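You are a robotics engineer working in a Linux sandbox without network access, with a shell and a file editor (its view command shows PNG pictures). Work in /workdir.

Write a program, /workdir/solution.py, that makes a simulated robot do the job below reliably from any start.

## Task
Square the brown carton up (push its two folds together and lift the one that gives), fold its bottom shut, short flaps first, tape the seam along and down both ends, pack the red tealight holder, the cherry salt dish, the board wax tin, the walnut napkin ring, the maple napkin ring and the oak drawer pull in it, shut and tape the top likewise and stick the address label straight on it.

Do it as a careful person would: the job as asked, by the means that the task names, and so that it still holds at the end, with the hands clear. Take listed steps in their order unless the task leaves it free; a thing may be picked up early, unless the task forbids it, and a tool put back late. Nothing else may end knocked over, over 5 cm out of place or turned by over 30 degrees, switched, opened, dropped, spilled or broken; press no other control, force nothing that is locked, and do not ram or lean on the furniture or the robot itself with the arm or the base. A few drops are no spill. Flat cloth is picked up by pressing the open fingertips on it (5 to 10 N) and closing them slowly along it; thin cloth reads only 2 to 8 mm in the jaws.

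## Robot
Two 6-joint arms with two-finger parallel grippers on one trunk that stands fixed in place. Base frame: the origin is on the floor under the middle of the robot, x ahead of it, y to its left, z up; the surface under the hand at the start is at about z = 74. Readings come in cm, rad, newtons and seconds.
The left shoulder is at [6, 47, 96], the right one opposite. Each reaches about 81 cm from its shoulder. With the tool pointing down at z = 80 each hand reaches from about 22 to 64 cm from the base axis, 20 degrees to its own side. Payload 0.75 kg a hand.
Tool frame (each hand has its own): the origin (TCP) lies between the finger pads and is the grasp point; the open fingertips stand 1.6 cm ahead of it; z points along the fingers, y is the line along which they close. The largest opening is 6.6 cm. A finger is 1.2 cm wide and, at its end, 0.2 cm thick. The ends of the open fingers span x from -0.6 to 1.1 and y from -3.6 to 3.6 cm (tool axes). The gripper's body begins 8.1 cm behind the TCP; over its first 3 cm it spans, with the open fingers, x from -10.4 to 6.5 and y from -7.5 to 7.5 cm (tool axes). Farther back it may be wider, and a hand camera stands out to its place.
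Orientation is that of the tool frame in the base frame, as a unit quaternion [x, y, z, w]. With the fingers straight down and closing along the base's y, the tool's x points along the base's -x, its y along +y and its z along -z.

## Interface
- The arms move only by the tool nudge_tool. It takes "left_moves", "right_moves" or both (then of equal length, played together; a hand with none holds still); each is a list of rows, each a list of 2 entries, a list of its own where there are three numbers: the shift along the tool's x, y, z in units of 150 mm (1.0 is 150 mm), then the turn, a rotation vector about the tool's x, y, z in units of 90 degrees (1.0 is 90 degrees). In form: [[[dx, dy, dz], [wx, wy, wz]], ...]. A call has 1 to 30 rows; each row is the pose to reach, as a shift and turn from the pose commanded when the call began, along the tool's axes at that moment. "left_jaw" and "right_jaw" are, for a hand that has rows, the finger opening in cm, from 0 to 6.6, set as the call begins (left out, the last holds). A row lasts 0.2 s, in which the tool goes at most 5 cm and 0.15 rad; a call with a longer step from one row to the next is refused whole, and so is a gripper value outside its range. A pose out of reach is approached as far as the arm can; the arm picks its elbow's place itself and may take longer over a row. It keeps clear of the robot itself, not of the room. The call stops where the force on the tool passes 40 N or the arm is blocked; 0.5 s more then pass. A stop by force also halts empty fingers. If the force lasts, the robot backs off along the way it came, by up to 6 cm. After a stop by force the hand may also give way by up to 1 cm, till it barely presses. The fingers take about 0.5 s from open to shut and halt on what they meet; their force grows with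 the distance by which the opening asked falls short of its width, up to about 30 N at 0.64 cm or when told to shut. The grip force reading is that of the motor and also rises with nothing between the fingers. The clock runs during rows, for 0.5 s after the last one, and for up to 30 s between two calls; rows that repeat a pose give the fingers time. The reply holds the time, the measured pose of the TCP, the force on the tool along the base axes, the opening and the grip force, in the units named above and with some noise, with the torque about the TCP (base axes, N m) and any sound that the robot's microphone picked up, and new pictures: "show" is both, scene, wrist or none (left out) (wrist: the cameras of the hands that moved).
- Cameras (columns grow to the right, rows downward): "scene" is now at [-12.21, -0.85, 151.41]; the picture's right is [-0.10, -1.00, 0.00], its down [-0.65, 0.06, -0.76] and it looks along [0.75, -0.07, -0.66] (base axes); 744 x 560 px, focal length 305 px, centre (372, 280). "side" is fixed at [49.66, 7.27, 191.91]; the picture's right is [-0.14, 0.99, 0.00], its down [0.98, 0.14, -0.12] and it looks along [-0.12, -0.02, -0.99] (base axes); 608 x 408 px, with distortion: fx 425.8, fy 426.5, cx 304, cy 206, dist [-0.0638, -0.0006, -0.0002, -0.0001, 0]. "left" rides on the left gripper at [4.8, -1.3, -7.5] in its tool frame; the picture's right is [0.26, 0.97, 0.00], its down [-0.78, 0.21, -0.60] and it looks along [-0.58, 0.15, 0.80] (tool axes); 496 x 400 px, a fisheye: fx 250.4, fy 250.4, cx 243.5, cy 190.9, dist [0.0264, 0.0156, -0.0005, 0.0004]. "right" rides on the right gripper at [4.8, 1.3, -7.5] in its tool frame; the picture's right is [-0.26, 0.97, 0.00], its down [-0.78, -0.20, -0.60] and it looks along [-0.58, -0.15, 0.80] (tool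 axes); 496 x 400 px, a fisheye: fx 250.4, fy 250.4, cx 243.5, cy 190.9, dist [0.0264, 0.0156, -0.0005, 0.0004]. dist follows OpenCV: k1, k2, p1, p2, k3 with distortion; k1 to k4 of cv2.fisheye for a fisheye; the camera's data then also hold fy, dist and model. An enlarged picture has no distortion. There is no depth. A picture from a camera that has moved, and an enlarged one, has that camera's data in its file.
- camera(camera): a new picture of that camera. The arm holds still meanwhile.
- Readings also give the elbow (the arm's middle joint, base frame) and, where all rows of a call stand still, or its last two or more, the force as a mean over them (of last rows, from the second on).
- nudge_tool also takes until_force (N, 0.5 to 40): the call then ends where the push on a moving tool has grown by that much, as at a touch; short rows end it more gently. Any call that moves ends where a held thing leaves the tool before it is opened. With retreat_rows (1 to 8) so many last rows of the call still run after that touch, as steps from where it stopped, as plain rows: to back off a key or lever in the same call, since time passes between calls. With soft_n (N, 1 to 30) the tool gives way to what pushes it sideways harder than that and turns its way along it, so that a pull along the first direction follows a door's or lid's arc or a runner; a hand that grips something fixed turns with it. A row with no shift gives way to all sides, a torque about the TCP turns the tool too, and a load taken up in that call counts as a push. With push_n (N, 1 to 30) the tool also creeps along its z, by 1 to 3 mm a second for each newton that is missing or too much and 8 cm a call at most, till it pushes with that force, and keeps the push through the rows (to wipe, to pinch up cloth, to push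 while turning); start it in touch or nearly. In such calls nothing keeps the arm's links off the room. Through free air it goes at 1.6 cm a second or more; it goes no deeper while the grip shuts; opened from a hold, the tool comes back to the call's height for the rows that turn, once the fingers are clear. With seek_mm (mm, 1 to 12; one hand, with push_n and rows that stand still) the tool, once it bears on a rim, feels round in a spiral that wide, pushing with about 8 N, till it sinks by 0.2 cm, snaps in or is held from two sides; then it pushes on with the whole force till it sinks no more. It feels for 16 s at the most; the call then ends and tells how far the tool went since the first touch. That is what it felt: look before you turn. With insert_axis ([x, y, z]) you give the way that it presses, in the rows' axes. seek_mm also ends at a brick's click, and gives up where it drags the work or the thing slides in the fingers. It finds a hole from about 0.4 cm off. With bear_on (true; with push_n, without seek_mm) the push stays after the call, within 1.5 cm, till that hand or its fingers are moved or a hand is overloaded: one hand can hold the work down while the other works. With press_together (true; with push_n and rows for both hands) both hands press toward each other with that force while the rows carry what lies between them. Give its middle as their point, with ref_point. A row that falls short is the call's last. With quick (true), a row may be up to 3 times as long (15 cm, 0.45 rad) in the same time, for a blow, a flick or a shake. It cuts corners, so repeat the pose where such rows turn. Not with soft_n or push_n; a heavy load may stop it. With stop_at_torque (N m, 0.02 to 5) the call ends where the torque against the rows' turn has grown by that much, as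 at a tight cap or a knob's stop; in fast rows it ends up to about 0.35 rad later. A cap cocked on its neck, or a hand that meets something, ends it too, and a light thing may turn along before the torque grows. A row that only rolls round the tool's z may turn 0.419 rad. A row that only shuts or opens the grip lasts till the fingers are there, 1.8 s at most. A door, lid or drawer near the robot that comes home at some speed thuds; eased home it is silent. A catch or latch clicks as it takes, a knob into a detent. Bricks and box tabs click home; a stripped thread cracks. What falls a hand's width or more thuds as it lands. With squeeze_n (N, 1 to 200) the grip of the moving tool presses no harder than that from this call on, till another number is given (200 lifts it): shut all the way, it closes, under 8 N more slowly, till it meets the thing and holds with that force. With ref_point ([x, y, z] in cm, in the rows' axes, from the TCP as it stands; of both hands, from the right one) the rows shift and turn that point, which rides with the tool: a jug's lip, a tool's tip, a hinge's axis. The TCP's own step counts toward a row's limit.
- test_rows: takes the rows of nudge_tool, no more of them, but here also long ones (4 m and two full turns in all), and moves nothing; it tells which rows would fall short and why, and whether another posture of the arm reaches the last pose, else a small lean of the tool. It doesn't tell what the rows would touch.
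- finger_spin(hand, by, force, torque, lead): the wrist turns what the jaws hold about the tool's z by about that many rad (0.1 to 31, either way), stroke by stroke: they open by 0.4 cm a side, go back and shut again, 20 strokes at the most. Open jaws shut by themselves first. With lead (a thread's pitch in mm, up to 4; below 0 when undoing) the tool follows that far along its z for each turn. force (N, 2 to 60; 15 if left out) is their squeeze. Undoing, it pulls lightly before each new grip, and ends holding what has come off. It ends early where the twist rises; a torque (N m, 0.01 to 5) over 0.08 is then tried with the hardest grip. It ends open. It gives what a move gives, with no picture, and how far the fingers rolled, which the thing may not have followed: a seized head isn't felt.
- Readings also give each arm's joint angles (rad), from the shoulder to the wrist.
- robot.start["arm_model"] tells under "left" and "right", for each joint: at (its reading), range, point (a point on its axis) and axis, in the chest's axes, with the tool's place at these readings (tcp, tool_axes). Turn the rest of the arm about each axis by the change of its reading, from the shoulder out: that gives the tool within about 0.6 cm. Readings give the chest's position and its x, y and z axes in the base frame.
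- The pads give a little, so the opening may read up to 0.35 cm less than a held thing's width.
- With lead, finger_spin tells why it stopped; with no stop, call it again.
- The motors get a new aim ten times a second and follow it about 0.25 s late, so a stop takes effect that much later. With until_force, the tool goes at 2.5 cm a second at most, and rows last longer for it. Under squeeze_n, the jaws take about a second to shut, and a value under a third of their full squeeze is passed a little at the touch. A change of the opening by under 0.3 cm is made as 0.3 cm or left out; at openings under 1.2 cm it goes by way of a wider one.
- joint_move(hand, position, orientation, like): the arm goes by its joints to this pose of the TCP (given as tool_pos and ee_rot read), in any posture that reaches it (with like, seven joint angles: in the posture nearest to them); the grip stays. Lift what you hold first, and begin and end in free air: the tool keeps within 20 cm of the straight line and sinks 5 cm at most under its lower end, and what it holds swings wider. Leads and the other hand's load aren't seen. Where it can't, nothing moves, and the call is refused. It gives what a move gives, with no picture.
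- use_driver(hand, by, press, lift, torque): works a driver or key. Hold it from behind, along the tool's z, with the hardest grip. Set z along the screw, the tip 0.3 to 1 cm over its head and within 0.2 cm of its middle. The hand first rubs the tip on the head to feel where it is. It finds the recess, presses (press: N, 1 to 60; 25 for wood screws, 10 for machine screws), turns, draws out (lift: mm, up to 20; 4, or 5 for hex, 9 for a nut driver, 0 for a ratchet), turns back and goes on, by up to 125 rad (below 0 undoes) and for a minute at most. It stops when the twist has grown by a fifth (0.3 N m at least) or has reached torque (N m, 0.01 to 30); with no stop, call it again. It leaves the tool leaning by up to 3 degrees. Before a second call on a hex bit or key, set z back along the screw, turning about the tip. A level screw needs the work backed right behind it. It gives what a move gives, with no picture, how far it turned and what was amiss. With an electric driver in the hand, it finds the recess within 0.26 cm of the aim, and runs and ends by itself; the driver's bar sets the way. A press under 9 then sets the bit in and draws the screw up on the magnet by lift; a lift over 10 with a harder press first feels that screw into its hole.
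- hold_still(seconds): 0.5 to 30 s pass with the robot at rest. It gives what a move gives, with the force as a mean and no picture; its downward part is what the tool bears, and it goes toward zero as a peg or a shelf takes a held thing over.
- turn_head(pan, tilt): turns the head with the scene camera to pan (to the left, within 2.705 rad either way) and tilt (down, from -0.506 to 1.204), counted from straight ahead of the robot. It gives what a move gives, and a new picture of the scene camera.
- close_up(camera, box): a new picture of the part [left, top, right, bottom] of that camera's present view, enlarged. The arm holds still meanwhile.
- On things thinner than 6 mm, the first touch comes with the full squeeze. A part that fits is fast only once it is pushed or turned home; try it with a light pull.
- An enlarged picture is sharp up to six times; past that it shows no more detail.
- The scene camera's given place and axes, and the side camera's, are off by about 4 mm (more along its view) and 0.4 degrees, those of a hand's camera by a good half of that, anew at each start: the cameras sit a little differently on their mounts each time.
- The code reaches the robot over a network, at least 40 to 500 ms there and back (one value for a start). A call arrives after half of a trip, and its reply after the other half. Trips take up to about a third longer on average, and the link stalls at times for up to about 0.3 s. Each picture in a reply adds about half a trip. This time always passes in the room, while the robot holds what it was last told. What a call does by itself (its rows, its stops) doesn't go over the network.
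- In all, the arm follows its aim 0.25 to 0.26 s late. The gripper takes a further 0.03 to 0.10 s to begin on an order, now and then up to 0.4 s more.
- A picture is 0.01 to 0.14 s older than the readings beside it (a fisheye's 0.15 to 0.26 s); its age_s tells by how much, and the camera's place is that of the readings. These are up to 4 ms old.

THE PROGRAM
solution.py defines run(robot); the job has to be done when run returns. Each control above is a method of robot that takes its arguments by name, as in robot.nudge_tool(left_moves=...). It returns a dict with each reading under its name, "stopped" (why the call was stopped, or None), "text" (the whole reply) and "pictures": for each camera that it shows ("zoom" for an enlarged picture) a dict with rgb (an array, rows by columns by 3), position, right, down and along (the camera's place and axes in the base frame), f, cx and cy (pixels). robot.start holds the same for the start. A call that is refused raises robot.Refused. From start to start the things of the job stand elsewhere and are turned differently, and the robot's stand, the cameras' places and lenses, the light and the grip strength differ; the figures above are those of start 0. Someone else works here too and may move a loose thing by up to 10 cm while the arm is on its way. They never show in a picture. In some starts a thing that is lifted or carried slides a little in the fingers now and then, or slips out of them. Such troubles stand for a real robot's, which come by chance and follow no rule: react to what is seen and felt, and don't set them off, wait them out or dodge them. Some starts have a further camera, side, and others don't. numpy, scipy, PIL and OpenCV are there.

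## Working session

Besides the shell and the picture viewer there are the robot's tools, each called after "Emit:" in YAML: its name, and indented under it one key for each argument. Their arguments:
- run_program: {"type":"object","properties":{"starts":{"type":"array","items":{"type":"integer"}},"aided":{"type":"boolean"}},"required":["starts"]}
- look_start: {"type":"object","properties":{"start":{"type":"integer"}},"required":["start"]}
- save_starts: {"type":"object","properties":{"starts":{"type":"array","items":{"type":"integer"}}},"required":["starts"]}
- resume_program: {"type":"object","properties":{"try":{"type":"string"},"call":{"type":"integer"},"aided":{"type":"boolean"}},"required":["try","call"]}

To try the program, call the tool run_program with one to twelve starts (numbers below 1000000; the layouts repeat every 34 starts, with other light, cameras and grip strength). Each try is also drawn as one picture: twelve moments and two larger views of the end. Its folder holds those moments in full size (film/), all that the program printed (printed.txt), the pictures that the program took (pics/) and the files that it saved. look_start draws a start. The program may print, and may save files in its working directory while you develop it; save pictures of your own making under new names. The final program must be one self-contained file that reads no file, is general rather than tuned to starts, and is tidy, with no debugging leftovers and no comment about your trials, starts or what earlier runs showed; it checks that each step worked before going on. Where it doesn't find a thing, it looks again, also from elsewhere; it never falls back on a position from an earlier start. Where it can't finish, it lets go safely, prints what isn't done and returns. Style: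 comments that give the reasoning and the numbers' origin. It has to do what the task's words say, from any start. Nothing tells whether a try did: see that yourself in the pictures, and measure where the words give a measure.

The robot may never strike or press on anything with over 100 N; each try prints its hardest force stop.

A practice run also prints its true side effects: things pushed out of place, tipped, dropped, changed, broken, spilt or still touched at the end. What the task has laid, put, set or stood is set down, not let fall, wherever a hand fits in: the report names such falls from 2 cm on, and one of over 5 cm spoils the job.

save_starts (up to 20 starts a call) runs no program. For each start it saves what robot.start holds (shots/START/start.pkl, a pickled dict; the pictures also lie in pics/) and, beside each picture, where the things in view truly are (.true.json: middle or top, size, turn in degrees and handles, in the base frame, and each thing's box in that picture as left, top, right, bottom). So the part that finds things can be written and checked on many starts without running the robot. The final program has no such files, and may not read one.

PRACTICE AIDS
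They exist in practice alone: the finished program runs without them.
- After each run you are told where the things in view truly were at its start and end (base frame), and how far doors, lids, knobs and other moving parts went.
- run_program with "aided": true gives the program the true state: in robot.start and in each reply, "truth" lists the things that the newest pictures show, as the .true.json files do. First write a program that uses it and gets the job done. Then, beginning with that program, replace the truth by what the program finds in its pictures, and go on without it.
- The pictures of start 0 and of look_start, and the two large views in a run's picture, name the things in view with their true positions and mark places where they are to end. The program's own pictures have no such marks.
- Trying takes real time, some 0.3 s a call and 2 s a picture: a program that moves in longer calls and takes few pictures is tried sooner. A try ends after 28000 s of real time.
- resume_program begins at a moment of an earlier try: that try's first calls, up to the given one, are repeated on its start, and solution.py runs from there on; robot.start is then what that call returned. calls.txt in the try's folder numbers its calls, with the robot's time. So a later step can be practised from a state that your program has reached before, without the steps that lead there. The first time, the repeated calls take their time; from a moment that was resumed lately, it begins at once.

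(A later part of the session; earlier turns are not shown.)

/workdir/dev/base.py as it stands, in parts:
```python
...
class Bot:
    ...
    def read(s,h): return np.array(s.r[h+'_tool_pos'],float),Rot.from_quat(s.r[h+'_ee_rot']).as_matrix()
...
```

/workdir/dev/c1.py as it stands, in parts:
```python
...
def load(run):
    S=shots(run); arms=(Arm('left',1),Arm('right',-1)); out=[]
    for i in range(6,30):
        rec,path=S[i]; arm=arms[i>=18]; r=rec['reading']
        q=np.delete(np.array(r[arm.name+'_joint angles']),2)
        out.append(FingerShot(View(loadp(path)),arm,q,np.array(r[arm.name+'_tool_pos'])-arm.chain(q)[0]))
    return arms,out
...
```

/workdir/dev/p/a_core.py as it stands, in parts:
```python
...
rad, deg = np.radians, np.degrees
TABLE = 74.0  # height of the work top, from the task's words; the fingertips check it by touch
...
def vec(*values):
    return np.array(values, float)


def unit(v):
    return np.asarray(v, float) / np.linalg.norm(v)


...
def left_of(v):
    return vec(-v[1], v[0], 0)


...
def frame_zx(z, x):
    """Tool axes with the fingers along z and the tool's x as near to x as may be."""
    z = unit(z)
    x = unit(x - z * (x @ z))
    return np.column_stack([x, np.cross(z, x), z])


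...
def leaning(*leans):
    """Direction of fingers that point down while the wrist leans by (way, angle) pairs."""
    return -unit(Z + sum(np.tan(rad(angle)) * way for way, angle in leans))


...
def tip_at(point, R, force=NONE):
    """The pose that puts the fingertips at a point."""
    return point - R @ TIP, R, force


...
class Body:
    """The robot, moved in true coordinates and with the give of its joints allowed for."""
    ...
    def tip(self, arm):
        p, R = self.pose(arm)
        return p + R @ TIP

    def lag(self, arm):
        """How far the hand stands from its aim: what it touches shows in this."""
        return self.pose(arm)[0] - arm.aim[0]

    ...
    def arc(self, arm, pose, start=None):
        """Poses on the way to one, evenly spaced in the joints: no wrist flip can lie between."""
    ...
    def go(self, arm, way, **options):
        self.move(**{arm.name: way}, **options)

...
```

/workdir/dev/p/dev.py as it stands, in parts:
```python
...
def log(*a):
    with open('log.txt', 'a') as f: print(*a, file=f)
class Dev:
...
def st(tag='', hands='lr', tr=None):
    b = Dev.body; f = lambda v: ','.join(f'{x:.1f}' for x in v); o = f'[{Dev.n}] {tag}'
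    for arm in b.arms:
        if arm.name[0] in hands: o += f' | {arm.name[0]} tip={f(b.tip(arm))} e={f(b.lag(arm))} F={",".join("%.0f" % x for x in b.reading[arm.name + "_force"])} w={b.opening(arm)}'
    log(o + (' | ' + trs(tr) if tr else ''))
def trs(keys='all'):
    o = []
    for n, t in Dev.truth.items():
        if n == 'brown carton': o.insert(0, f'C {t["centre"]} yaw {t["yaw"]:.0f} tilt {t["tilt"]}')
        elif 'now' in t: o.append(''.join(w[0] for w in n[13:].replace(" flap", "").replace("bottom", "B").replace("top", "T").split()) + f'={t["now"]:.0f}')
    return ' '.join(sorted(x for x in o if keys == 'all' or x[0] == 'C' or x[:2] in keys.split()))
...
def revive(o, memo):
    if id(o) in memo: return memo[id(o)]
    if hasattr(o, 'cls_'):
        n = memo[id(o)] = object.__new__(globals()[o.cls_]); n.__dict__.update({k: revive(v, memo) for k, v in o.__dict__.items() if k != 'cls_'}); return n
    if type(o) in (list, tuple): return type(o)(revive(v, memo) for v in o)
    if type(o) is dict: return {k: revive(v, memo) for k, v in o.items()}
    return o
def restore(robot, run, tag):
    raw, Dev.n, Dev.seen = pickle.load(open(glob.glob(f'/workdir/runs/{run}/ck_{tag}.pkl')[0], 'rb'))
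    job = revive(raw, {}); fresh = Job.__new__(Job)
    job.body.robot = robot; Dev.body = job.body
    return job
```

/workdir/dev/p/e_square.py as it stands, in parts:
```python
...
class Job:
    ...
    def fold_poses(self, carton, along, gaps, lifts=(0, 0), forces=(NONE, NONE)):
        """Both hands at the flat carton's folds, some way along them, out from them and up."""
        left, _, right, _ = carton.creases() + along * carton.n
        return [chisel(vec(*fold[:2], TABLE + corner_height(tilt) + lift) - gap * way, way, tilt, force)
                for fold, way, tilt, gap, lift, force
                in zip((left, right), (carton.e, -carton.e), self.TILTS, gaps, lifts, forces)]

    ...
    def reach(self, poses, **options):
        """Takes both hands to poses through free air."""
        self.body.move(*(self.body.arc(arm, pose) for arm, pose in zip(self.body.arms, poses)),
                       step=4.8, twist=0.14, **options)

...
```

```bash
cd /workdir/dev/p; cat c_things.py
```

```text
# ---------------------------------------------------------------------------------------------
# Finding things by their edges
# ---------------------------------------------------------------------------------------------

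class Edges:
    """How well strokes in space agree with the edges in a picture.

    A stroke is a pair of points close together on an edge of a thing. Each pixel holds its edge's
    direction as (cos, sin) of twice the angle, so the lighter side doesn't matter. Its length
    levels off toward 1 above the contrast of wood grain, so one strong edge outweighs nothing.
    """

    GRAIN = 0.002  # squared step of the log colour from pixel to pixel that counts half

    def __init__(self, view):
        self.view = view
        down, right = np.gradient(blurred(np.log(view.rgb + 10), 1.0), axis=(0, 1))
        field = np.dstack([(right ** 2 - down ** 2).sum(axis=2), 2 * (right * down).sum(axis=2)])
        field /= np.linalg.norm(field, axis=2, keepdims=True) + self.GRAIN
        field[[0, -1]] = field[:, [0, -1]] = 0
        self.fields = {0: field}

    def agreement(self, strokes, blur=0):
        """From -1 to 1 for each stroke; blur, in pixels, lets near misses count."""
        if blur not in self.fields:
            self.fields[blur] = blurred(self.fields[0], blur)
        ends = self.view.project(strokes)
        u, v = np.moveaxis(ends[..., 1, :] - ends[..., 0, :], -1, 0)
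        found = sample(self.fields[blur], ends.mean(axis=-2))
        return (found[..., 0] * (v * v - u * u) - found[..., 1] * 2 * u * v) / (u * u + v * v + 1e-9)

    def sweep(self, strokes, shifts, blur):
        """The mean agreement of the strokes at each of many level shifts."""
        middles, ends = strokes.mean(axis=1), self.view.project(strokes)
        u, v = (ends[:, 1] - ends[:, 0]).T
        wanted = np.column_stack([v * v - u * u, -2 * u * v]) / (u * u + v * v + 1e-9)[:, None]
        self.agreement(strokes, blur)
        found = sample(self.fields[blur], self.view.project(middles + shifts[:, None]))
        return np.einsum('sij,ij->s', found, wanted) / len(strokes)


def level_grid(reach_x, reach_y, step):
    xs, ys = (np.arange(-int(r / step), int(r / step) + 1) * step for r in (reach_x, reach_y))
    return np.array([(x, y, 0) for x in xs for y in ys])


def climb(merit, start, steps, rounds=4):
    """Pattern search: tries each value a step up and down, and halves the steps when none helps."""
    best, steps = np.array(start, float), np.array(steps, float)
    top = merit(best)
    for _ in range(rounds):
        for _ in range(12):
            before = top
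            for change in np.diag(steps)[steps > 0]:
                for trial in (best + change, best - change):
                    value = merit(trial)
                    if value > top:
                        best, top = trial, value
                        break
            if top == before:
                break
        steps /= 2
    return best, top


def line(a, b, spacing=1.5):
    """Strokes along a straight edge."""
    a, b = np.asarray(a, float), np.asarray(b, float)
    count = max(1, round(np.linalg.norm(b - a) / spacing))
    shares = (np.arange(count)[:, None] + vec(0.4, 0.6)) / count
    return a + shares[..., None] * (b - a)


def circle(centre, radius, first=0, last=360, count=20):
    """Strokes along a level circle, or the part of it between two headings."""
    angles = rad(first + (last - first) * (np.arange(count)[:, None] + vec(0.4, 0.6)) / count)
    return centre + radius * np.stack([np.cos(angles), np.sin(angles), 0 * angles], -1)


def placed(points, x, y, yaw):
    """Points of a thing's own frame, with that frame set on the table."""
    return points @ about_z(rad(yaw)).T + vec(x, y, TABLE)


# ---------------------------------------------------------------------------------------------
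# The carton
# ---------------------------------------------------------------------------------------------

# The carton's make: inner length and width, the walls' height, the flaps' reach, the card's
# thickness. The short flaps' creases lie one card lower, so that they fold in under the long ones.
LENGTH, WIDTH, HEIGHT, FLAP, CARD = 22.0, 16.0, 10.1, 8.1, 0.35
LONG, SHORT = [0, 2], [1, 3]  # walls and their flaps, counted round the tube


class Carton:
    """The carton's place and shape.

    Its state is x, y, yaw, the angle between a long and a short wall, and how far each flap is
    folded in: four at the tube's upper or far end, then four at its lower or near end. It either
    lies on a long wall, or stands with its tube's middle at a height over the table.
    """

    def __init__(self, state, height=None):
        self.state, self.height = np.array(state, float), height
        self.fit = 0.0
        x, y, self.yaw, self.corner = self.state[:4]
        self.flaps = self.state[4:8]
        self.e = heading(self.yaw)  # along the long walls
        self.n = left_of(self.e)
        if height is None:
            self.centre = vec(x, y, TABLE + CARD + WIDTH / 2 * np.sin(rad(self.corner)))
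            self.axes = np.array([self.e, Z, self.n])
        else:
            self.centre = vec(x, y, TABLE + height)
            self.axes = np.array([self.e, self.n, Z])
        self.top = self.centre + (HEIGHT + CARD) / 2 * Z  # of a standing carton's shut flaps

    def changed(self, entries, values):
        state = self.state.copy()
        state[entries] = values
        return Carton(state, self.height)

    def creases(self):
        """The tube's four inner corners, halfway along it."""
        long, short = LENGTH / 2 * X, WIDTH / 2 * heading(self.corner)
        corners = np.array([-long - short, long - short, long + short, short - long])
        return self.centre + corners @ self.axes

    def panels(self):
        """Corners of the four walls and the eight flaps, in the middle of the card."""
        first = self.creases()
        along = np.roll(first, -1, axis=0) - first
        way = along / np.linalg.norm(along, axis=1, keepdims=True)
        tube = self.axes[2]
        out = np.cross(way, tube) * np.linalg.det(self.axes)
        first = first + out * CARD / 2
        half = HEIGHT / 2 - CARD * vec(0, 1, 0, 1)[:, None]
        quads = [np.stack([first - half * tube, first + along - half * tube,
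                           first + along + half * tube, first + half * tube], 1)]
        for end, angles in ((1, self.state[4:8]), (-1, self.state[8:])):
            angles = rad(angles)[:, None]
            reach = FLAP * (end * tube * np.cos(angles) - out * np.sin(angles))
            a = first + end * half * tube + 0.3 * way  # flaps are cut 0.3 narrower on each side
            b = a + along - 0.6 * way
            quads.append(np.stack([a, b, b + reach, a + reach], 1))
        return np.concatenate(quads)

    def tracing(self, camera):
        """The edges that a camera sees: each stroke's weights of the corners, and its panel."""
        quads = self.panels()
        weights = []
        for index, quad in enumerate(quads):
            if index < 4:
                sides = [1] if index % 2 or self.corner > 15 else []
            else:
                sides = [1, 2, 3] + [0] * int(abs(self.state[index]) > 15)
            for side in sides:
                a, b = 4 * index + side, 4 * index + (side + 1) % 4
                length = np.linalg.norm(quad[side] - quad[(side + 1) % 4])
                weights.append(line(np.eye(48)[a], np.eye(48)[b], 1.5 * np.sqrt(2) / length))
        weights = np.concatenate(weights)
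        points = weights.mean(axis=1) @ quads.reshape(-1, 3)
        rays = camera - points
        rays /= np.linalg.norm(rays, axis=1, keepdims=True)
        seen = points[:, 0] + rays[:, 0] * (DECK_TOP - points[:, 2]) / rays[:, 2] > DECK_FRONT
        for quad in quads:
            basis = np.linalg.inv([quad[1] - quad[0], quad[3] - quad[0],
                                   unit(np.cross(quad[1] - quad[0], quad[3] - quad[0]))])
            local, slope = (points - quad[0]) @ basis, rays @ basis
            distance = -local[:, 2] / (slope[:, 2] + 1e-12)
            hit = local[:, :2] + slope[:, :2] * distance[:, None]
            seen &= ~((distance > 0.25) & np.all((hit > 0) & (hit < 1), axis=1))
        weights = weights[seen]
        return weights, np.argmax(weights[:, 0], axis=1) // 4

    def strokes(self, weights):
        return weights @ self.panels().reshape(-1, 3)

    def refined(self, edges, entries, steps):
        """The same carton with some entries of its state fitted to a picture."""
        carton = self
        for blur, share in ((3, 1), (1, 0.3)):
            weights = carton.tracing(edges.view.position)[0]

            def merit(values):
                return edges.agreement(self.changed(entries, values).strokes(weights), blur).mean()

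            values, _ = climb(merit, carton.state[entries], np.multiply(steps, share), 3)
            carton = self.changed(entries, values)
        carton.fit = edges.agreement(carton.strokes(weights)).mean()
        return carton

    def located(self, edges, reach, turns):
        """The same carton, looked for within reach (x, y) of its place and at these turns."""
        shifts = level_grid(*reach, 1.0)
        blur = round(0.45 * edges.view.scale(self.centre))
        leads = []
        for by in turns:
            turned = self.changed(2, self.yaw + by)
            strokes = turned.strokes(turned.tracing(edges.view.position)[0])
            scores = edges.sweep(strokes[::2], shifts, blur)
            x, y = self.state[:2] + shifts[np.argmax(scores), :2]
            leads.append((scores.max(), x, y, turned.yaw))
        found = [self.changed([0, 1, 2], lead[1:]).refined(edges, [0, 1, 2], [0.5, 0.5, 1.5])
                 for lead in sorted(leads)[-4:]]
        return max(found, key=lambda carton: carton.fit)


FLAT = [2] + [0] * 8  # the shape of the carton as it comes


# ---------------------------------------------------------------------------------------------
# The other things
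# ---------------------------------------------------------------------------------------------

def block(low, high):
    return np.array(list(itertools.product(*zip(low, high))), float)


def lathed(*profile):
    """Points on a turned shape given as (radius, height) pairs."""
    return np.concatenate([circle(z * Z, r, count=24).mean(axis=1) for r, z in profile])


def rectangle(x0, x1, y0, y1, z):
    corners = [(x0, y0, z), (x1, y0, z), (x1, y1, z), (x0, y1, z)]
    return np.concatenate([line(a, b, 1.0) for a, b in zip(corners, corners[1:] + corners[:1])])


def silhouette(view, points):
    """Strokes round the outline of a convex thing."""
    hull = cv2.convexHull(view.project(points).astype(np.float32), returnPoints=False).ravel()
    return np.concatenate([line(points[a], points[b], 0.8) for a, b in zip(hull, np.roll(hull, -1))])


class Thing:
    """A rigid thing on the table, known by its outline, some marks on it and its tint.

    All points are in the thing's own frame, with z from the table. A tint is the log of the
    colour less that of the table's wood, as (red - green, blue - green, green).
    """

    def __init__(self, name, solid, marks, spots, tint, bulk, period=0):
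        self.name, self.solid, self.marks = name, solid, marks
        self.spots, self.tint = np.array(spots, float), vec(*tint)
        self.bulk = bulk      # rounded boxes that contain it: x from, to, y from, to, rounding, top
        self.period = period  # the turn after which it looks the same; 0 if it is round
        self.place = None     # x, y, yaw where it was last seen

    def at(self, points):
        return placed(np.asarray(points, float), *self.place)

    def distance(self, points):
        """From each of the points to the thing."""
        own = (points - self.at(NONE)) @ about_z(rad(self.place[2]))
        gaps = []
        for x0, x1, y0, y1, rounding, top in self.bulk:
            aside = np.linalg.norm(own[..., :2] - np.clip(own[..., :2], (x0, y0), (x1, y1)), axis=-1)
            aside, above = aside - rounding, own[..., 2] - top
            gaps.append(np.where((aside > 0) & (above > 0), np.hypot(aside, above),
                                 np.maximum(aside, above)))
        return np.min(gaps, axis=0)

    def strokes(self, view, place):
        marks = placed(self.marks, *place)
        if self.solid is None:
            return marks
        return np.concatenate([silhouette(view, placed(self.solid, *place)), marks])

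    def likeness(self, view, points):
        """How well the tint fits, from 0 to 1. Light and shade count less than hue."""
        off = (sample(view.tints(), view.project(points)) - self.tint) / vec(0.11, 0.11, 0.45)
        return np.exp(-0.5 * np.sum(off ** 2, axis=-1)).mean(axis=-1)

    def find(self, edges, near, reach):
        """Its best place within reach (x, y) of a point, and its merit there, from 0 to 1."""
        view, shifts = edges.view, level_grid(*reach, 0.7)
        blur = round(0.3 * view.scale(vec(*near[:2], TABLE)))
        leads = []
        for yaw in np.arange(0, self.period, 5) if self.period else [0]:
            place = (*near[:2], yaw)
            likeness = self.likeness(view, placed(self.spots, *place) + shifts[:, None])
            likely = np.argsort(likeness)[-300:]
            scores = edges.sweep(self.strokes(view, place), shifts[likely], blur) * likeness[likely]
            leads += [(scores[i], *(near[:2] + shifts[likely[i], :2]), yaw)
                      for i in np.argsort(scores)[-3:]]
        return max((self.refine(edges, lead[1:]) for lead in sorted(leads)[-3:]), key=lambda f: f[1])

    def refine(self, edges, place):
        for blur, step in ((3, 0.4), (1, 0.1)):
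            x, y, yaw = place
            own = (self.strokes(edges.view, place) - vec(x, y, TABLE)) @ about_z(rad(yaw))
            place, _ = climb(lambda at: edges.agreement(placed(own, *at), blur).mean(), place,
                             [step, step, 5 * step * bool(self.period)], 3)
        agreement = edges.agreement(placed(own, *place)).mean()
        return place, agreement * np.sqrt(self.likeness(edges.view, placed(self.spots, *place)))


BOARD = 1.2  # the goods wait on a board this thick


def ring_of_spots(radius, z):
    return circle(z * Z, radius, count=10).mean(axis=1)


def good(name, profile, mark, spot, tint):
    """A round ware, from its profile and the radii of a circle and of its tint on its top."""
    radius, top = max(r for r, _ in profile), BOARD + profile[-1][1]
    marks = circle(top * Z, mark) if mark else np.zeros((0, 2, 3))
    return Thing(name, lathed(*[(r, BOARD + z) for r, z in profile]), marks,
                 ring_of_spots(spot, top), tint, [(0, 0, 0, 0, radius, top)])


# Sizes and tints are those of the wares, the gun and the label as the scene camera shows them.
def make_goods():
    barrel = [(2.1, 0), (2.44, 1), (2.44, 2), (2.1, 3)]
    top = BOARD + 3.4
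    return [
        good('cherry salt dish', [(2.1, 0), (2.77, 0.75), (2.77, 3)], 2.33, 2.55, (0.19, -0.02, -0.16)),
        Thing('red tealight holder', block((-2.6, -2.6, BOARD), (2.6, 2.6, top)), circle(top * Z, 2),
              ring_of_spots(2.3, top), (0.4, 0.19, -0.58), [(-2.6, 2.6, -2.6, 2.6, 0, top)], 90),
        good('board wax tin', [(2.6, 0), (2.7, 2.3)], 2.3, 1.8, (-0.4, 0.1, -0.3)),
        good('walnut napkin ring', barrel, 1.68, 1.85, (-0.01, 0.17, -0.48)),
        good('oak drawer pull', [(2.08, 2.9), (1.3, 3.5)], None, 1.0, (0, 0, -0.09)),
        good('maple napkin ring', barrel, 1.68, 1.85, (-0.11, 0.15, 0.24))]


def make_board():
    spots = [(x, y, BOARD) for x in (-8.2, 0, 8.2) for y in (-12.2, -4.4, 4.4, 12.2)]
    return Thing('board of goods', None, rectangle(-9, 9, -13, 13, BOARD), spots,
                 (-0.28, 0.2, -0.35), [(-9, 9, -13, 13, 0, BOARD)], 180)


def make_gun():
    """The tape gun on its side: origin under the roll's hub, x from the handle to the roller."""
    marks = np.concatenate([circle(5.3 * Z, 3.75), circle(5.3 * Z, 5.4),
                            circle(vec(10.6, -6, 5.4), 1.22, count=10)])
    spots = list(ring_of_spots(2.5, 5.3)) + [(x, -2.6, 4.5) for x in range(-17, -7, 2)]
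    bulk = [(0, 0, 0, 0, 5.4, 5.8), (5, 10, -6, -2, 2, 5.8), (-18, -5, -2.6, -2.6, 1.2, 4.7),
            (-7, -4, -2, 2, 0, 0.5)]
    return Thing('tape gun', block((-18.85, -3.6, 1.7), (-6.2, -1.6, 4.5)), marks, spots,
                 (0.79, 0.2, -0.8), bulk, 360)


def make_label():
    """The label in its feeder: origin under the label's middle, its free end toward -x."""
    marks = np.concatenate([rectangle(-5, 5, -3.5, 3.5, 7.5), rectangle(-2.6, 9.15, -5.9, 5.9, 7.3)[12:36]])
    spots = [(x, y, 7.5) for x in (-4.5, -1, 1.5, 4.5) for y in (-3.1, 3.1)]
    return Thing('address label', None, marks, spots, (-0.17, 0.26, 0.56),
                 [(-5, 9.3, -6, 6, 0, 7.6)], 360)
```

```bash
cd /workdir; cat dev/e5.py; for d in runs/071*; do echo $d; cat $d/log.txt; done
```

```text
def square(b):
    lw=lambda: b.seen['brown carton left wall']['now']
    for hc in (0.2,0.0,0.35,0.1):
        A,B,C,u,v=flat(b)
        def RLf(t): return frame_zx(-Z*np.cos(t)+u*np.sin(t),-u)
        def RRf(t): return frame_zx(-Z*np.cos(t)-u*np.sin(t),u)
        RL=RLf(rad(31)); RR=RRf(rad(38))
        b.move(left=[tip(A-2*u+6*Z,RL),tip(A-2*u+2*Z,RL)],right=[tip(C+2*u+6*Z,RR),tip(C+2*u+2*Z,RR)],left_jaw=0,right_jaw=0); b.st()
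        z0={}
        for h in SIDE:
            b.rel(h,-4*Z,until_force=8); b.st('down',h[0]); z0[h]=b.pose(h)[0][2]
        pl=tip(A-2*u,RL)[0]; pr=tip(C+2*u,RR)[0]; pl[2]=z0['left']+0.05; pr[2]=z0['right']+hc
        b.move(left=(pl,None),right=(pr,None))
        b.move(left=(pl+2.4*u,None),right=(pr-2.4*u,None),step=0.5); b.st('touch',tr='lw')
        cl=b.pose('left')[0]+RL@V(-0.5,0,1.6); cr=b.pose('right')[0]+RR@V(-0.5,0,1.6)
        dl=3.3*u-0.1*Z-1.2*v; dr=-3.9*u+0.7*Z-2.0*v
        b.move(left=tip(cl+dl,RL,x=-0.5),right=tip(cr+dr,RR,x=-0.5),step=0.5); b.st('  sq',tr='lw')
        dr=dr+2.3*Z-0.6*u
        b.move(right=tip(cr+dr+2.0*Z,RR,x=-0.5),step=0.5); b.st('  up',tr='lw')
        if lw()>4: break
        b.move(left=(pl+1*u+0.3*Z,None),right=(pr-1*u+0.5*Z,None),step=1)
    Bh=cr-16*u-0.56*Z
    def arc(th): return Bh+16*(u*np.cos(rad(th))+Z*np.sin(rad(th)))
    for ths in [(10,15,20,30),(40,50,60,68),(75,82,88)]:
        L=[];Rr=[]
        for th in ths:
            s=np.interp(th,[7,20,40,70],[1,0.7,0.55,0.4]); sh=np.interp(th,[30,68],[0,14])*u
            L.append(tip(cl+dl*s+sh+np.interp(th,[20,30,50,75],[0,0.2,0.4,2.5])*Z+u*np.interp(th,[50,68,88],[0,0.7,0.2]),RLf(rad(np.interp(th,[45,80],[31,52]))),x=-0.5))
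            Rr.append(tip(arc(th)+sh+dr*s*V(1,1,0)+Z*dr[2]*s*np.interp(th,[20,70,88],[1,0.3,0.1]),RRf(rad(np.interp(th,[30,70],[38,20]))),x=-0.5))
        b.move(left=L,right=Rr,step=1); b.st(f'  arc {th}',tr='lw')
    Bh=Bh+14*u
    b.shot('a0','scene',b.box)
    off=b.cmd['right'][0]+b.cmd['right'][1]@V(-0.5,0,1.6)-arc(th)
    b.move(right=tip(arc(92)+off*V(1,1,0),RRf(rad(15)),x=-0.5),step=1,hold=8,push_n=15,bear_on=True); b.st('  push',tr='lw')
    b.move(left=[(b.cmd['left'][0]-4*u+1*Z,None),(b.cmd['left'][0]-24*u+14*Z,DOWN)],step=2); b.st('  left away',tr='lw')
    b.shot('a1','scene',b.box)
    if lw()<60: return
    for ths in [(95,100,105,110),(115,120,125,130),(135,140,145)]:
        b.move(right=[tip(arc(th)+off*V(1,1,0)*np.interp(th,[92,130],[1,0]),RRf(rad(15)),x=-0.5) for th in ths],step=0.7,push_n=12,bear_on=True); b.st(f'  arc {ths[-1]}',tr='lw')
        b.shot(f'a{ths[-1]}','scene',b.box)
    for ths in [(140,130,120,110),(100,90)]:
        b.move(right=[tip(arc(th)+1.5*Z,RRf(rad(15)),x=-0.5) for th in ths],step=1); b.st(f'  back {ths[-1]}',tr='lw')
    return u,v
def run(robot):
    b=Bot(robot)
    A,B,C,u,v=flat(b)
    b.box=boxat(robot.start['pictures']['scene'],B+8*Z+6*u,32)
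    square(b)
    b.rel('right',3*u+5*Z,step=0.5); b.st('rel',tr='lw')
    b.take(b.rb.hold_still(seconds=20)); b.st('rel',tr='lw')
    b.shot('s','scene',b.box)
runs/071_start0
start 0 (27, 45)
front 23.0 card 69.0
== seen at call 59
place [ 38.55   2.84 -97.75] [-1.55  3.    1.75] -3 room 2.4
[61] pressed | C [39.8, 10.6, 74.2] yaw -98 tilt 0 lw=2
[65] dragged | C [39.6, 11.0, 74.2] yaw -98 tilt 0 lw=2
place [ 38.27   3.26 -98.  ] [-1.27  3.    2.  ] -3 room 2.2
[67] pressed | C [39.6, 11.0, 74.2] yaw -98 tilt 0 lw=2
[71] dragged | C [39.4, 11.5, 74.2] yaw -99 tilt 0 lw=2
place [ 38.02   3.73 -98.28] [-1.02  2.    2.28] -3 room 2.2
[73] pressed | C [39.4, 11.5, 74.2] yaw -99 tilt 0 lw=2
[77] dragged | C [39.2, 11.9, 74.2] yaw -99 tilt 0 lw=2
place [ 37.7    4.14 -98.62] [-0.7   2.    2.62] -3 room 2.4
[79] pressed | C [39.2, 11.9, 74.2] yaw -99 tilt 0 lw=2
[83] dragged | C [39.1, 12.2, 74.2] yaw -99 tilt 0 lw=2
touch [np.float64(-0.21), np.float64(-0.04)]
after [np.float64(-0.02), np.float64(0.02)]
  [87] near: h 1.07,1.63 span 38.22 lag [ 0.5 -0.   0.6] [0.1 0.4 0.9] F 2 2 [39.1, 12.2, 74.2] yaw -99 tilt 0 lw=2
  [88] F8 0: h 0.99,1.82 span 36.58 lag [ 0.1 -0.7  0.5] [0.2 0.7 1.1] F 7 9 [39.1, 12.3, 74.2] yaw -99 tilt 0 lw=2
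  [89] arc 50: h 1.46,13.61 span 32.85 lag [ 0.1 -1.   0.6] [-0.3  0.8  1. ] F 1 0 [39.0, 11.5, 74.2] yaw -99 tilt 0 lw=2
  [90] arc 70: h 3.24,16.36 span 28.50 lag [-0.2 -0.8  0.9] [-0.4  0.6  1. ] F 1 4 [39.0, 11.5, 74.2] yaw -99 tilt 0 lw=2
  [91] arc 80: h 3.71,16.74 span 26.59 lag [-0.1 -0.7  0.8] [-0.6  0.4  0.6] F 1 3 [39.0, 11.5, 74.2] yaw -99 tilt 0 lw=2
  [92] arc 90: h 3.63,16.18 span 24.76 lag [-0.  -0.5  0.8] [-0.8  0.1 -0.2] F 3 5 [39.0, 11.5, 74.2] yaw -99 tilt 0 lw=2
  [94] left away: h 28.70,16.22 span 54.38 lag [ 0.1 -0.   0.3] [-0.7  0.2 -0.1] F 1 3 [39.0, 11.5, 74.2] yaw -99 tilt 0 lw=2
  [95] arc 110: h 28.87,15.58 span 49.96 lag [0.1 0.  0.5] [-0.  -0.2  0.2] F 2 5 [39.0, 11.5, 74.2] yaw -99 tilt 0 lw=2
  [96] arc 130: h 28.91,13.06 span 46.13 lag [0.1 0.  0.5] [ 0.  -0.1  0.5] F 1 6 [39.0, 11.5, 74.2] yaw -99 tilt 0 lw=2
  [97] arc 140: h 28.91,11.20 span 45.00 lag [0.1 0.  0.5] [ 0.1 -0.1  0.6] F 1 6 [39.0, 11.5, 74.2] yaw -99 tilt 0 lw=2
  [100] free: h 29.00,24.60 span 56.04 lag [0.1 0.  0.6] [-0.1 -0.   0.8] F 0 1 [39.0, 11.5, 74.2] yaw -99 tilt 0
TROUBLE the carton isn't where or how it should be
[103] x | l tip=25.1,44.0,103.0 e=0.1,0.0,0.6 F=0,-1,0 w=0.0 | r tip=25.0,-44.2,102.6 e=-0.0,-0.2,0.2 F=2,0,2 w=0.0 | C [39.0, 11.5, 74.2] yaw -99 tilt 0 lw=2
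runs/071_start11
start 11 (23, 52)
front 23.0 card 70.0
== seen at call 59
place [ 47.16  -1.7  -89.27] [-10.16  12.    -0.73] -3 room 1.0
[61] pressed | C [47.0, 6.0, 74.2] yaw -89 tilt 0 lw=2
[66] dragged | C [45.8, 7.4, 74.2] yaw -90 tilt 0
place [ 45.89  -0.27 -90.23] [-7.39 11.    0.23] -3 room 1.0
[68] pressed | C [45.8, 7.4, 74.2] yaw -90 tilt 0 lw=2
[73] dragged | C [43.9, 10.0, 74.2] yaw -97 tilt 0
place [ 42.94   2.44 -97.15] [-4.44  7.    1.15] -3 room 1.0
[75] pressed | C [43.9, 10.0, 74.2] yaw -97 tilt 0 lw=2
[79] dragged | C [41.0, 11.8, 74.2] yaw -114 tilt 0 lw=2
place [  37.7     4.83 -113.99] [-0.7   3.   17.99] -3 room 1.0
[81] pressed | C [41.0, 11.8, 74.2] yaw -114 tilt 0 lw=2
[86] dragged | C [40.7, 12.0, 74.2] yaw -115 tilt 0 lw=2
  [88] right hand out of reach, approached as far as the arm can: row 4 (row 4: the arm would meet the robot's body; short by 1.3 cm and 0.0 rad)
TROUBLE a hand fell short of its way
[88] x | l tip=43.5,24.3,78.3 e=0.0,0.0,0.0 F=0,-1,1 w=0.0 | r tip=26.2,-11.5,79.9 e=0.0,0.0,0.0 F=-1,-1,2 w=0.0 | C [40.7, 12.0, 74.2] yaw -115 tilt 0 lw=2
runs/071_start5
start 5 (23, 45)
front 28.25 card 72.0
== seen at call 59
place [ 44.66   2.92 -73.75] [ -7.66   4.   -22.25] -3 room 2.5
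[61] pressed | C [42.3, 10.5, 74.2] yaw -74 tilt 0 lw=2
[66] dragged | C [41.8, 11.1, 74.2] yaw -74 tilt 0 lw=2
place [ 44.1    3.51 -74.38] [ -7.1    3.   -21.62] -3 room 2.2
[68] pressed | C [41.8, 11.1, 74.2] yaw -74 tilt 0 lw=2
[73] dragged | C [40.8, 11.9, 74.2] yaw -76 tilt 0 lw=2
place [ 42.9    4.22 -75.5 ] [ -5.9   3.  -20.5] -3 room 2.5
[75] pressed | C [40.8, 11.9, 74.2] yaw -76 tilt 0 lw=2
[80] dragged | C [40.0, 12.6, 74.2] yaw -77 tilt 0 lw=2
place [ 41.99   4.94 -76.5 ] [ -4.99   2.   -19.5 ] -3 room 2.5
[82] pressed | C [40.0, 12.6, 74.2] yaw -77 tilt 0 lw=2
[87] dragged | C [39.3, 13.2, 74.2] yaw -78 tilt 0 lw=2
  [89] stopped: stopped in row 8 (left hand): the force on the tool passed its limit at 40 N (the readings are from after the stop); the commanded pose is now the measured one
TROUBLE stopped in row 8 (left hand): the force on the tool passed its limit at 40 N (the readings are from after the stop); the commanded pose is now the measured one
[89] x | l tip=33.9,24.3,74.4 e=0.0,0.0,0.0 F=-3,3,8 w=0.12 | r tip=42.9,-14.3,74.7 e=0.0,0.0,0.0 F=3,1,-1 w=0.0 | C [39.3, 13.2, 74.2] yaw -78 tilt 0 lw=2
runs/071_start6
start 6 (31, 38)
front 23.5 card 71.0
== seen at call 59
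place [ 45.04   0.75 -82.36] [ -0.54   2.   -25.64] -3 room 2.5
[61] pressed | C [43.6, 8.5, 74.2] yaw -82 tilt 0 lw=2
[66] dragged | C [44.3, 10.2, 74.2] yaw -85 tilt 0
place [ 45.35   2.46 -85.24] [  2.15   3.   -16.76] -3 room 2.4
[68] pressed | C [44.3, 10.2, 74.2] yaw -85 tilt 0 lw=2
[72] dragged | C [44.5, 10.6, 74.2] yaw -86 tilt 0
place [ 45.45   2.8  -86.  ] [  2.05   3.   -16.  ] -3 room 2.5
[74] pressed | C [44.5, 10.6, 74.2] yaw -86 tilt 0 lw=2
[78] dragged | C [47.9, 12.6, 74.2] yaw -100 tilt 0
place [  46.9     4.89 -100.22] [0. 0. 0.] -3 room 1.8
touch [np.float64(0.23), np.float64(0.21)]
after [np.float64(0.01), np.float64(0.0)]
  [82] near: h 1.21,1.54 span 37.73 lag [ 0.4 -0.4  0.7] [0.2 0.5 0.9] F 3 4 [47.9, 12.6, 74.2] yaw -100 tilt 0 lw=2
  [83] F8 0: h 1.26,1.68 span 36.44 lag [ 0.3 -0.9  0.7] [0.2 0.7 1. ] F 4 6 [48.1, 12.7, 74.2] yaw -101 tilt 0 lw=2
  [84] arc 50: h 1.83,13.72 span 32.42 lag [-0.2 -1.3  1. ] [-0.3  0.8  1.1] F 4 0 [47.9, 12.1, 74.2] yaw -99 tilt 0 lw=2
  [85] arc 70: h 3.37,16.33 span 28.13 lag [ 0.1 -0.8  1. ] [-0.4  0.9  0.9] F 3 1 [47.9, 12.1, 74.2] yaw -99 tilt 0 lw=2
  [86] arc 80: h 3.84,16.77 span 26.23 lag [ 0.1 -0.9  1. ] [-0.5  0.6  0.6] F 1 4 [47.9, 12.1, 74.2] yaw -99 tilt 0 lw=2
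  [87] arc 90: h 3.75,16.34 span 24.34 lag [ 0.2 -0.7  0.9] [-0.6  0.5 -0. ] F 3 3 [47.9, 12.1, 74.2] yaw -99 tilt 0 lw=2
  [89] left away: h 28.71,16.35 span 53.53 lag [ 0.1 -0.2  0.3] [-0.6  0.5 -0. ] F 1 2 [47.9, 12.1, 74.2] yaw -99 tilt 0
  [90] arc 110: h 28.76,15.65 span 49.24 lag [ 0.2 -0.2  0.4] [-0.2 -0.2  0.3] F 1 6 [47.9, 12.1, 74.2] yaw -99 tilt 0 lw=2
  [91] arc 130: h 28.83,13.15 span 45.62 lag [ 0.2 -0.2  0.4] [-0.1 -0.2  0.5] F 1 5 [47.9, 12.1, 74.2] yaw -99 tilt 0 lw=2
  [92] arc 140: h 28.85,11.39 span 44.26 lag [ 0.2 -0.1  0.4] [-0.   0.1  0.8] F 1 6 [47.9, 12.1, 74.2] yaw -99 tilt 0 lw=2
  [95] free: h 29.00,24.77 span 55.32 lag [ 0.2 -0.1  0.6] [-0.3  0.1  1. ] F 2 2 [47.9, 12.1, 74.2] yaw -99 tilt 0
TROUBLE the carton isn't where or how it should be
[98] x | l tip=25.2,43.9,103.0 e=0.2,-0.1,0.6 F=1,-0,-0 w=0.0 | r tip=25.0,-44.0,102.3 e=0.0,-0.0,-0.1 F=2,0,1 w=0.0 | 
```

```bash
cd /workdir; ls runs/071_start0; head -c 1200 runs/071_start0/calls.txt; echo; cat dev/fitfr.py; cat dev/u2.py; cat dev/mock3.py
```

```text
calls.txt
ck_seen.pkl
film
film.png
log.txt
pics
pics.pkl
printed.txt
solution.py
1 3.8 s nudge_tool
2 5.1 s turn_head
3 7.6 s nudge_tool
4 7.8 s close_up
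5 10.6 s nudge_tool
6 10.7 s close_up
7 12.5 s nudge_tool
8 12.7 s close_up
9 15.4 s nudge_tool
10 15.6 s close_up
11 18.2 s nudge_tool
12 18.3 s close_up
13 21.7 s nudge_tool
14 21.9 s close_up
15 23.9 s nudge_tool
16 24.0 s close_up
17 26.4 s nudge_tool
18 26.6 s close_up
19 29.1 s nudge_tool
20 29.3 s close_up
21 32.3 s nudge_tool
22 32.4 s close_up
23 35.4 s nudge_tool
24 35.6 s close_up
25 37.7 s nudge_tool
26 37.9 s close_up
27 42.2 s nudge_tool
28 44.7 s nudge_tool
29 44.9 s close_up
30 47.6 s nudge_tool
31 47.8 s close_up
32 49.6 s nudge_tool
33 49.7 s close_up
34 52.5 s nudge_tool
35 52.6 s close_up
36 55.2 s nudge_tool
37 55.4 s close_up
38 58.7 s nudge_tool
39 58.9 s close_up
40 60.9 s nudge_tool
41 61.0 s close_up
42 63.4 s nudge_tool
43 63.5 s close_up
44 66.1 s nudge_tool
45 66.3 s close_up
46 69.3 s nudge_tool
47 69.4 s close_up
48 72.4 s nudge_tool
49 72.6 s close_up
50 74.7 s nudge_tool
51 74.9 s close_up
52 79.3 s nudge_tool
53 80.4 s close_up
54 80.8 s close_up
55 81.5 s close_up
56 82.1 s close_up
57 82.4 s close_up
58 82.8 s close_up
59 83.7 s close_up
60 88.6 s nudge_tool
61 91.1 s nudge_
from fitcal import *
def tau(h,q,F,M):
    ax,p=axes(h,q)[:2]
    return np.array([a@(np.cross((p-o)/100,F)+M) for a,o in ax])
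if __name__=='__main__':
  for run in ['047_start27','047_start3','047_start110']:
    D=pickle.load(open(f'../runs/{run}/fr.pkl','rb'))
    for h in SIDE:
        d=[x for x in D if x['h']==h]
        E=np.array([x['q']-x['qc'] for x in d]); G=np.array([grav(h,x['q']) for x in d]); S=np.array([x['sg'] for x in d]); T=np.array([tau(h,x['q'],x['F'],x['M']) for x in d])
        cr=np.array([x['q2']-x['q'] for x in d if 'q2' in x]); print(run,h,'creep rms',deg(cr.std(0)))
        for j in range(6):
            A=np.c_[np.ones(len(E)),G[:,j],S[:,j],S[:,j]*np.abs(G[:,j])]; k=np.linalg.lstsq(A,deg(E[:,j]),rcond=None)[0]
            B=np.c_[E[:,j],G[:,j],np.ones(len(E))]; m=np.linalg.lstsq(B,T[:,j],rcond=None)[0]
            print(f'   j{j+1} e(deg)=[1,g,s,s|g|]',np.round(k,3).tolist(),'rms %.2f'%(A@k-deg(E[:,j])).std(),'  tau=[e,g,1]',m,'rms %.2f'%(B@m-T[:,j]).std())
"""helpers for runs of the new-style program"""
import sys,glob,json,os,pickle
sys.path.insert(0,'/workdir/dev/p')
import numpy as np, cv2
from PIL import Image
np.set_printoptions(precision=2, suppress=True, linewidth=200)
def lib(*files):
    g={}; exec('\n'.join(open('/workdir/dev/p/'+f).read() for f in files),g); return g
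def runs(n): return sorted(glob.glob(f'/workdir/runs/{int(n):03d}_*'),key=lambda p:int(p.split('start')[-1]))
def sno(run): return int(run.split('start')[-1])
def loadp(path):
    path=path.replace('.png',''); d=json.load(open(path+'.json'))
    for k in ('position','right','down','along','dist'):
        if k in d: d[k]=np.array(d[k],float)
    d['rgb']=np.array(Image.open(path+'.png').convert('RGB')); return d
def unp(f):
    out=[]
    with open(f,'rb') as fh:
        while True:
            try: out.append(pickle.load(fh))
            except EOFError: return out
def shots(run):
    """[(record, path)] of the program's own pictures"""
    fs=[f for f in sorted(glob.glob(run+'/pics/*.png'),key=lambda f:int(os.path.basename(f).split('_')[0])) if not os.path.basename(f).startswith('000')]
    rs=unp(run+'/pics.pkl'); return list(zip(rs,fs[-len(rs):]))
def grid(ims,cols,w=None,out='/tmp/m.png',labels=None):
    ims=[np.array(Image.open(i).convert('RGB')) if isinstance(i,str) else i for i in ims]
    ims=[np.dstack([i]*3) if i.ndim==2 else i for i in ims]
    if w: ims=[cv2.resize(i,(w,int(i.shape[0]*w/i.shape[1])),interpolation=cv2.INTER_AREA) for i in ims]
    H=max(i.shape[0] for i in ims); W=max(i.shape[1] for i in ims); o=np.zeros((H*((len(ims)+cols-1)//cols),W*cols,3),np.uint8)
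    for k,i in enumerate(ims):
        i=np.ascontiguousarray(i.astype(np.uint8))
        if labels: cv2.putText(i,str(labels[k]),(3,15),0,0.5,(255,255,0),1,cv2.LINE_AA)
        o[k//cols*H:k//cols*H+i.shape[0],k%cols*W:k%cols*W+i.shape[1]]=i
    Image.fromarray(o).save(out)
"""kinematic dry run of the job on the layouts: python3 mock3.py [layouts]"""
from u2 import *
import time,traceback; from lay2 import allthings
FILES=sorted(f for f in os.listdir('/workdir/dev/p') if f[1]=='_' and f.endswith('.py'))
g=lib(*FILES); globals().update(g)
for k in ('log','st','log_fold','log_press','save','note','trs','shot'): g[k]=lambda *a,**k:''
class MB(Body):
    def __init__(s):
        s.left,s.right=s.arms=Arm('left',1),Arm('right',-1); s.heard=[]; s.rec=[]; s.tag=''; s.w={'left':6.6,'right':6.6}; s.calls=0
        for a in s.arms: a.q=a.posture(*park(a),like=a.NATURAL); a.aim=park(a)+(NONE,); a.sent=a.chain(a.q)[:2]
    def call(s,c,**k):
        s.calls+=1
        for h in s.w: s.w[h]=k.get(h+'_jaw',s.w[h])
        return dict(stopped=None,text='')
    def joints(s,a): return a.q,NONE
    def angles(s,a): return a.q
    def opening(s,a): return s.w[a.name]
    def move(s,*a,**k):
        for h in s.w: s.w[h]=k.get(h+'_jaw',s.w[h])
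        return Body.move(s,*a,**k)
    def plan(s,ways,*a):
        rows=Body.plan(s,ways,*a); tag=[f.name for f in traceback.extract_stack() if f.name in Job.__dict__ and f.name not in('hands','reach')][-1:]
        for r in rows: s.rec.append((''.join(tag),{a:(r[a][1:3] if a in r else (a.aim,a.q))+(s.w[a.name],bool(a.load)) for a in s.arms},list(r)))
        return rows
def fake(n):
    T=allthings(n); job=Job.__new__(Job); Body_=g['Body']; g['Body']=lambda r:MB(); job.__init__(None); g['Body']=Body_
    B=job.bench; B.front=28 if n in (1,5,8,9) or n>11 else 23.5; B.back=68
    if os.path.exists(f'/workdir/dev/fronts/{n}'): B.front,B.back=eval(open(f'/workdir/dev/fronts/{n}').read())
    pl=lambda k,off=vec(0,0,0),d=0:np.r_[(vec(*T[k]['centre'])+about_z(rad(T[k]['yaw']))@off)[:2],T[k]['yaw']+d]
    for w in B.goods: w.place=pl(w.name) if w.name in T else vec(99,99,0)
    B.board.place=pl('order board') if 'order board' in T else np.r_[np.mean([w.place[:2] for w in B.goods if w.place[0]<99],axis=0),T['red tealight holder']['yaw']+90]
    B.label.place=pl('address label',d=90); B.gun.place=pl('red tape gun',vec(3.5,.9,0)) if 'red tape gun' in T else vec(B.label.place[0]-6,B.label.place[1]+20,0)
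    job.carton=Carton(list(pl('brown carton',8*X))+FLAT)
    job.see_carton=lambda *a,**k:None; B.spot=lambda *a,**k:None; job.feel_table=lambda *a:None
    def squeeze(along): job.hands([job.fold_poses(job.carton,along,(0,0))]); return True
    job.squeeze=squeeze
    return job
def report(job,skip=lambda tag,arm:()):
    out={}; B=job.bench
    for tag,row,moved in job.body.rec:
        P={}
        for a,((p,R,F),q,w,load) in row.items():
            el,wr=a.chain(q)[2:4]; P[a]=p+hand_points(w)@R.T
            P[a]=np.r_[P[a],[el+(wr-el)*t-3*Z for t in np.linspace(0,1,8)]]
            o=out.setdefault(tag,dict(room=9,hands=9,lim=99,q5=99,deck=9,table=9))
            if a in moved:
                o['room']=min([o['room']]+[t.distance(P[a]).min() for t in [B.gun,B.label]+B.goods if t not in skip(tag,a)]+[(B.back-P[a][:,0]+99*(P[a][:,1]>25)).min()])
                o['deck']=min(o['deck'],np.maximum(P[a][:,0]-18,P[a][:,2]-83).min()); o['table']=min(o['table'],P[a][16:,2].min()-74)
                o['lim']=min(o['lim'],deg(np.minimum(q-a.LOW,a.HIGH-q)).min()); o['q5']=min(o['q5'],deg(abs(q[4])))
        a,b=P.values(); o['hands']=min(o['hands'],np.linalg.norm(a[:,None]-b,axis=2).min())
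    lim=dict(room=1.2,hands=3,lim=8,q5=12,deck=1.5,table=1.5)
    return '; '.join(t+' '+' '.join(f'{k}={v:.1f}' for k,v in o.items() if v<lim[k]) for t,o in out.items() if any(v<lim[k] for k,v in o.items()))
def main(steps,skip=lambda job:lambda tag,arm:()):
    for n in [int(a) for a in sys.argv[1:]] or range(34):
        job=fake(n); e=''
        try: steps(job)
        except Trouble as t: e='TROUBLE '+str(t)+' in '+[f.name for f in traceback.extract_tb(t.__traceback__) if f.name in Job.__dict__ and f.name not in('hands','reach')][-1]
        print(n,job.body.calls,report(job,skip(job)),e)
if __name__=='__main__': main(lambda job:job.square_up())
```

```bash
cd /workdir/dev/p; cat >> dev.py <<'EOF'
_plan = Body.plan
def plan(self, ways, *a):
    rows = _plan(self, ways, *a); Dev.rows = [{arm.name: r[arm] for arm in r} for r in rows]; return rows
Body.plan = plan
_move = Body.move
def move(self, *a, **k):
    try: _move(self, *a, **k)
    finally:
        with open('moves.pkl', 'ab') as f:
            pickle.dump(dict(n=Dev.n, rows=getattr(Dev, 'rows', None), hold=k.get('hold', 0), tag=getattr(Dev, 'tag', ''), zero={a.name: a.errors for a in self.arms}, load={a.name: a.load for a in self.arms},
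                             reading={k: v for k, v in self.reading.items() if k not in ('pictures', 'text', 'truth', 'arm_model')}), f)
Body.move = move
def ctruth():
    t = Dev.seen['brown carton']; return vec(*t['centre'][:2], t['yaw'])
EOF
cat > x3.py <<'EOF'
def run(robot):
    n=start_no2(robot); job=restore(robot,f'071_start{n}','seen'); body=job.body; carton=job.carton
    arm=job.left
    spot = carton.centre - 5 * carton.e - 3 * carton.n; spot[2]=TABLE+1.1
    inward = unit((spot - arm.shoulder) * vec(1, 1, 0))
    try:
        sg=1
        for name,lean,side,w,F in [('A',0,0,6.6,8),('B',0,0,6.6,18),('C',8,0,6.6,18),('D',-8,0,6.6,18),('E',0,0,0,14),('F',0,0,3,14),('G',0,10,6.6,14),('H',25,0,0,14),('I',-20,0,0,14),('J',0,20,0,14)]:
            R=frame_zx(leaning((-inward,lean),(left_of(inward),side)),-inward)
            s=spot+Z*(np.sin(rad(side))*w/2+max(0,np.sin(rad(lean))*0.84))
            Dev.tag='air'
            body.go(arm, body.arc(arm, tip_at(s + 4 * Z, R)), left_jaw=w); body.go(arm,tip_at(s+Z,R),step=1.5); l0=body.lag(arm)
            Dev.tag='press'
            body.go(arm,tip_at(s,R,F*Z),step=1.5,hold=2); c0=ctruth(); p0=body.tip(arm); f0=body.reading['left_force']; l1=body.lag(arm)
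            body.go(arm,tip_at(s+3*sg*X,R,F*Z-0.4*F*sg*X),step=0.6,hold=2); c1=ctruth(); p1=body.tip(arm)
            log(name,lean,side,w,F,'lag',l0.round(1),l1.round(1),body.lag(arm).round(1),'F',f0,body.reading['left_force'],'tip',(p1-p0).round(1),'carton',(c1-c0).round(1),trs('lw')[-6:])
            body.go(arm,[tip_at(s+3*sg*X,R),tip_at(s+3*sg*X+4*Z,R)],step=1.5); sg=-sg
        Dev.tag='air'
        rng=np.random.default_rng(n)
        for k in range(3):
            poses=job.fold_poses(carton,0,(-8,-8),(9,9)); job.reach(poses,left_jaw=0,right_jaw=0)
            d=np.zeros((2,3))
            for i in range(25):
                for j in range(2):
                    v=rng.normal(size=3)*(rng.random(3)<0.6); v=v/max(np.linalg.norm(v),1e-9)*rng.choice([0.2,0.4,0.8,1.5,3])
                    if np.abs(d[j]+v).max()>3: v=-v
                    d[j]+=v
                body.move(*[(p+dd+k*3*X,R) for (p,R,_),dd in zip(poses,d)],step=rng.choice([0.4,1,3]),hold=int(rng.choice([0,0,4])))
    except Trouble as t: log('TROUBLE',t); st('x',tr='lw')
EOF
cat >> dev.py <<'EOF'
def start_no2(robot):
    import re
    m = re.findall(r'start(\d+)', os.getcwd())
    if m: return int(m[-1])
    t = [t for t in robot.start['truth'] if t['name'] == 'address label'] or None
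    log('cwd', os.getcwd(), os.listdir('.')); raise SystemExit
EOF
python3 - <<'EOF'
import glob,json
print(open('/workdir/runs/071_start0/printed.txt').read()[:500])
EOF
grep -n "getcwd\|start_no" /workdir/dev/*.py | head
```

```text
(no output)
```

```bash
cd /workdir/dev/p; python3 - <<'EOF'
s=open('dev.py').read()
s=s[:s.index('def start_no2')]
a=s.index('def restore'); b=s.index('_plan = Body.plan')
s=s[:a]+'''def restore(robot, run, tag):
    """run: glob of run folders; the checkpoint whose truth is nearest to robot.start's is taken"""
    now = {t['name']: t for t in robot.start.get('truth') or []}; best = []
    for f in sorted(glob.glob(f'/workdir/runs/{run}*/ck_{tag}.pkl')):
        raw, n, seen = pickle.load(open(f, 'rb')); rd = raw.body.reading
        d = sum(np.abs(np.subtract(t['centre'], seen[k]['centre'])).sum() for k, t in now.items() if k in seen and 'centre' in t)
        d += sum(np.abs(np.subtract(rd[k], robot.start[k])).sum() for k in ('left_tool_pos', 'right_tool_pos') if k in robot.start)
        best.append((round(d, 1), -len(best), f, raw, n, seen))
    d, _, f, raw, Dev.n, Dev.seen = min(best, key=lambda b: b[:2]); log('restored', f, d)
    Dev.start = int(f.split('start')[-1].split('/')[0].split('_')[0])
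    job = revive(raw, {}); job.body.robot = robot; Dev.body = job.body
    return job
'''+s[b:]
open('dev.py','w').write(s)
s=open('x3.py').read()
s=s.replace("n=start_no2(robot); job=restore(robot,f'071_start{n}','seen')","job=restore(robot,'071','seen'); n=Dev.start")
open('x3.py','w').write(s)
EOF
./mk [a-w]_*.py dev.py x3.py
```

```text
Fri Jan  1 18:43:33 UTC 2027
```

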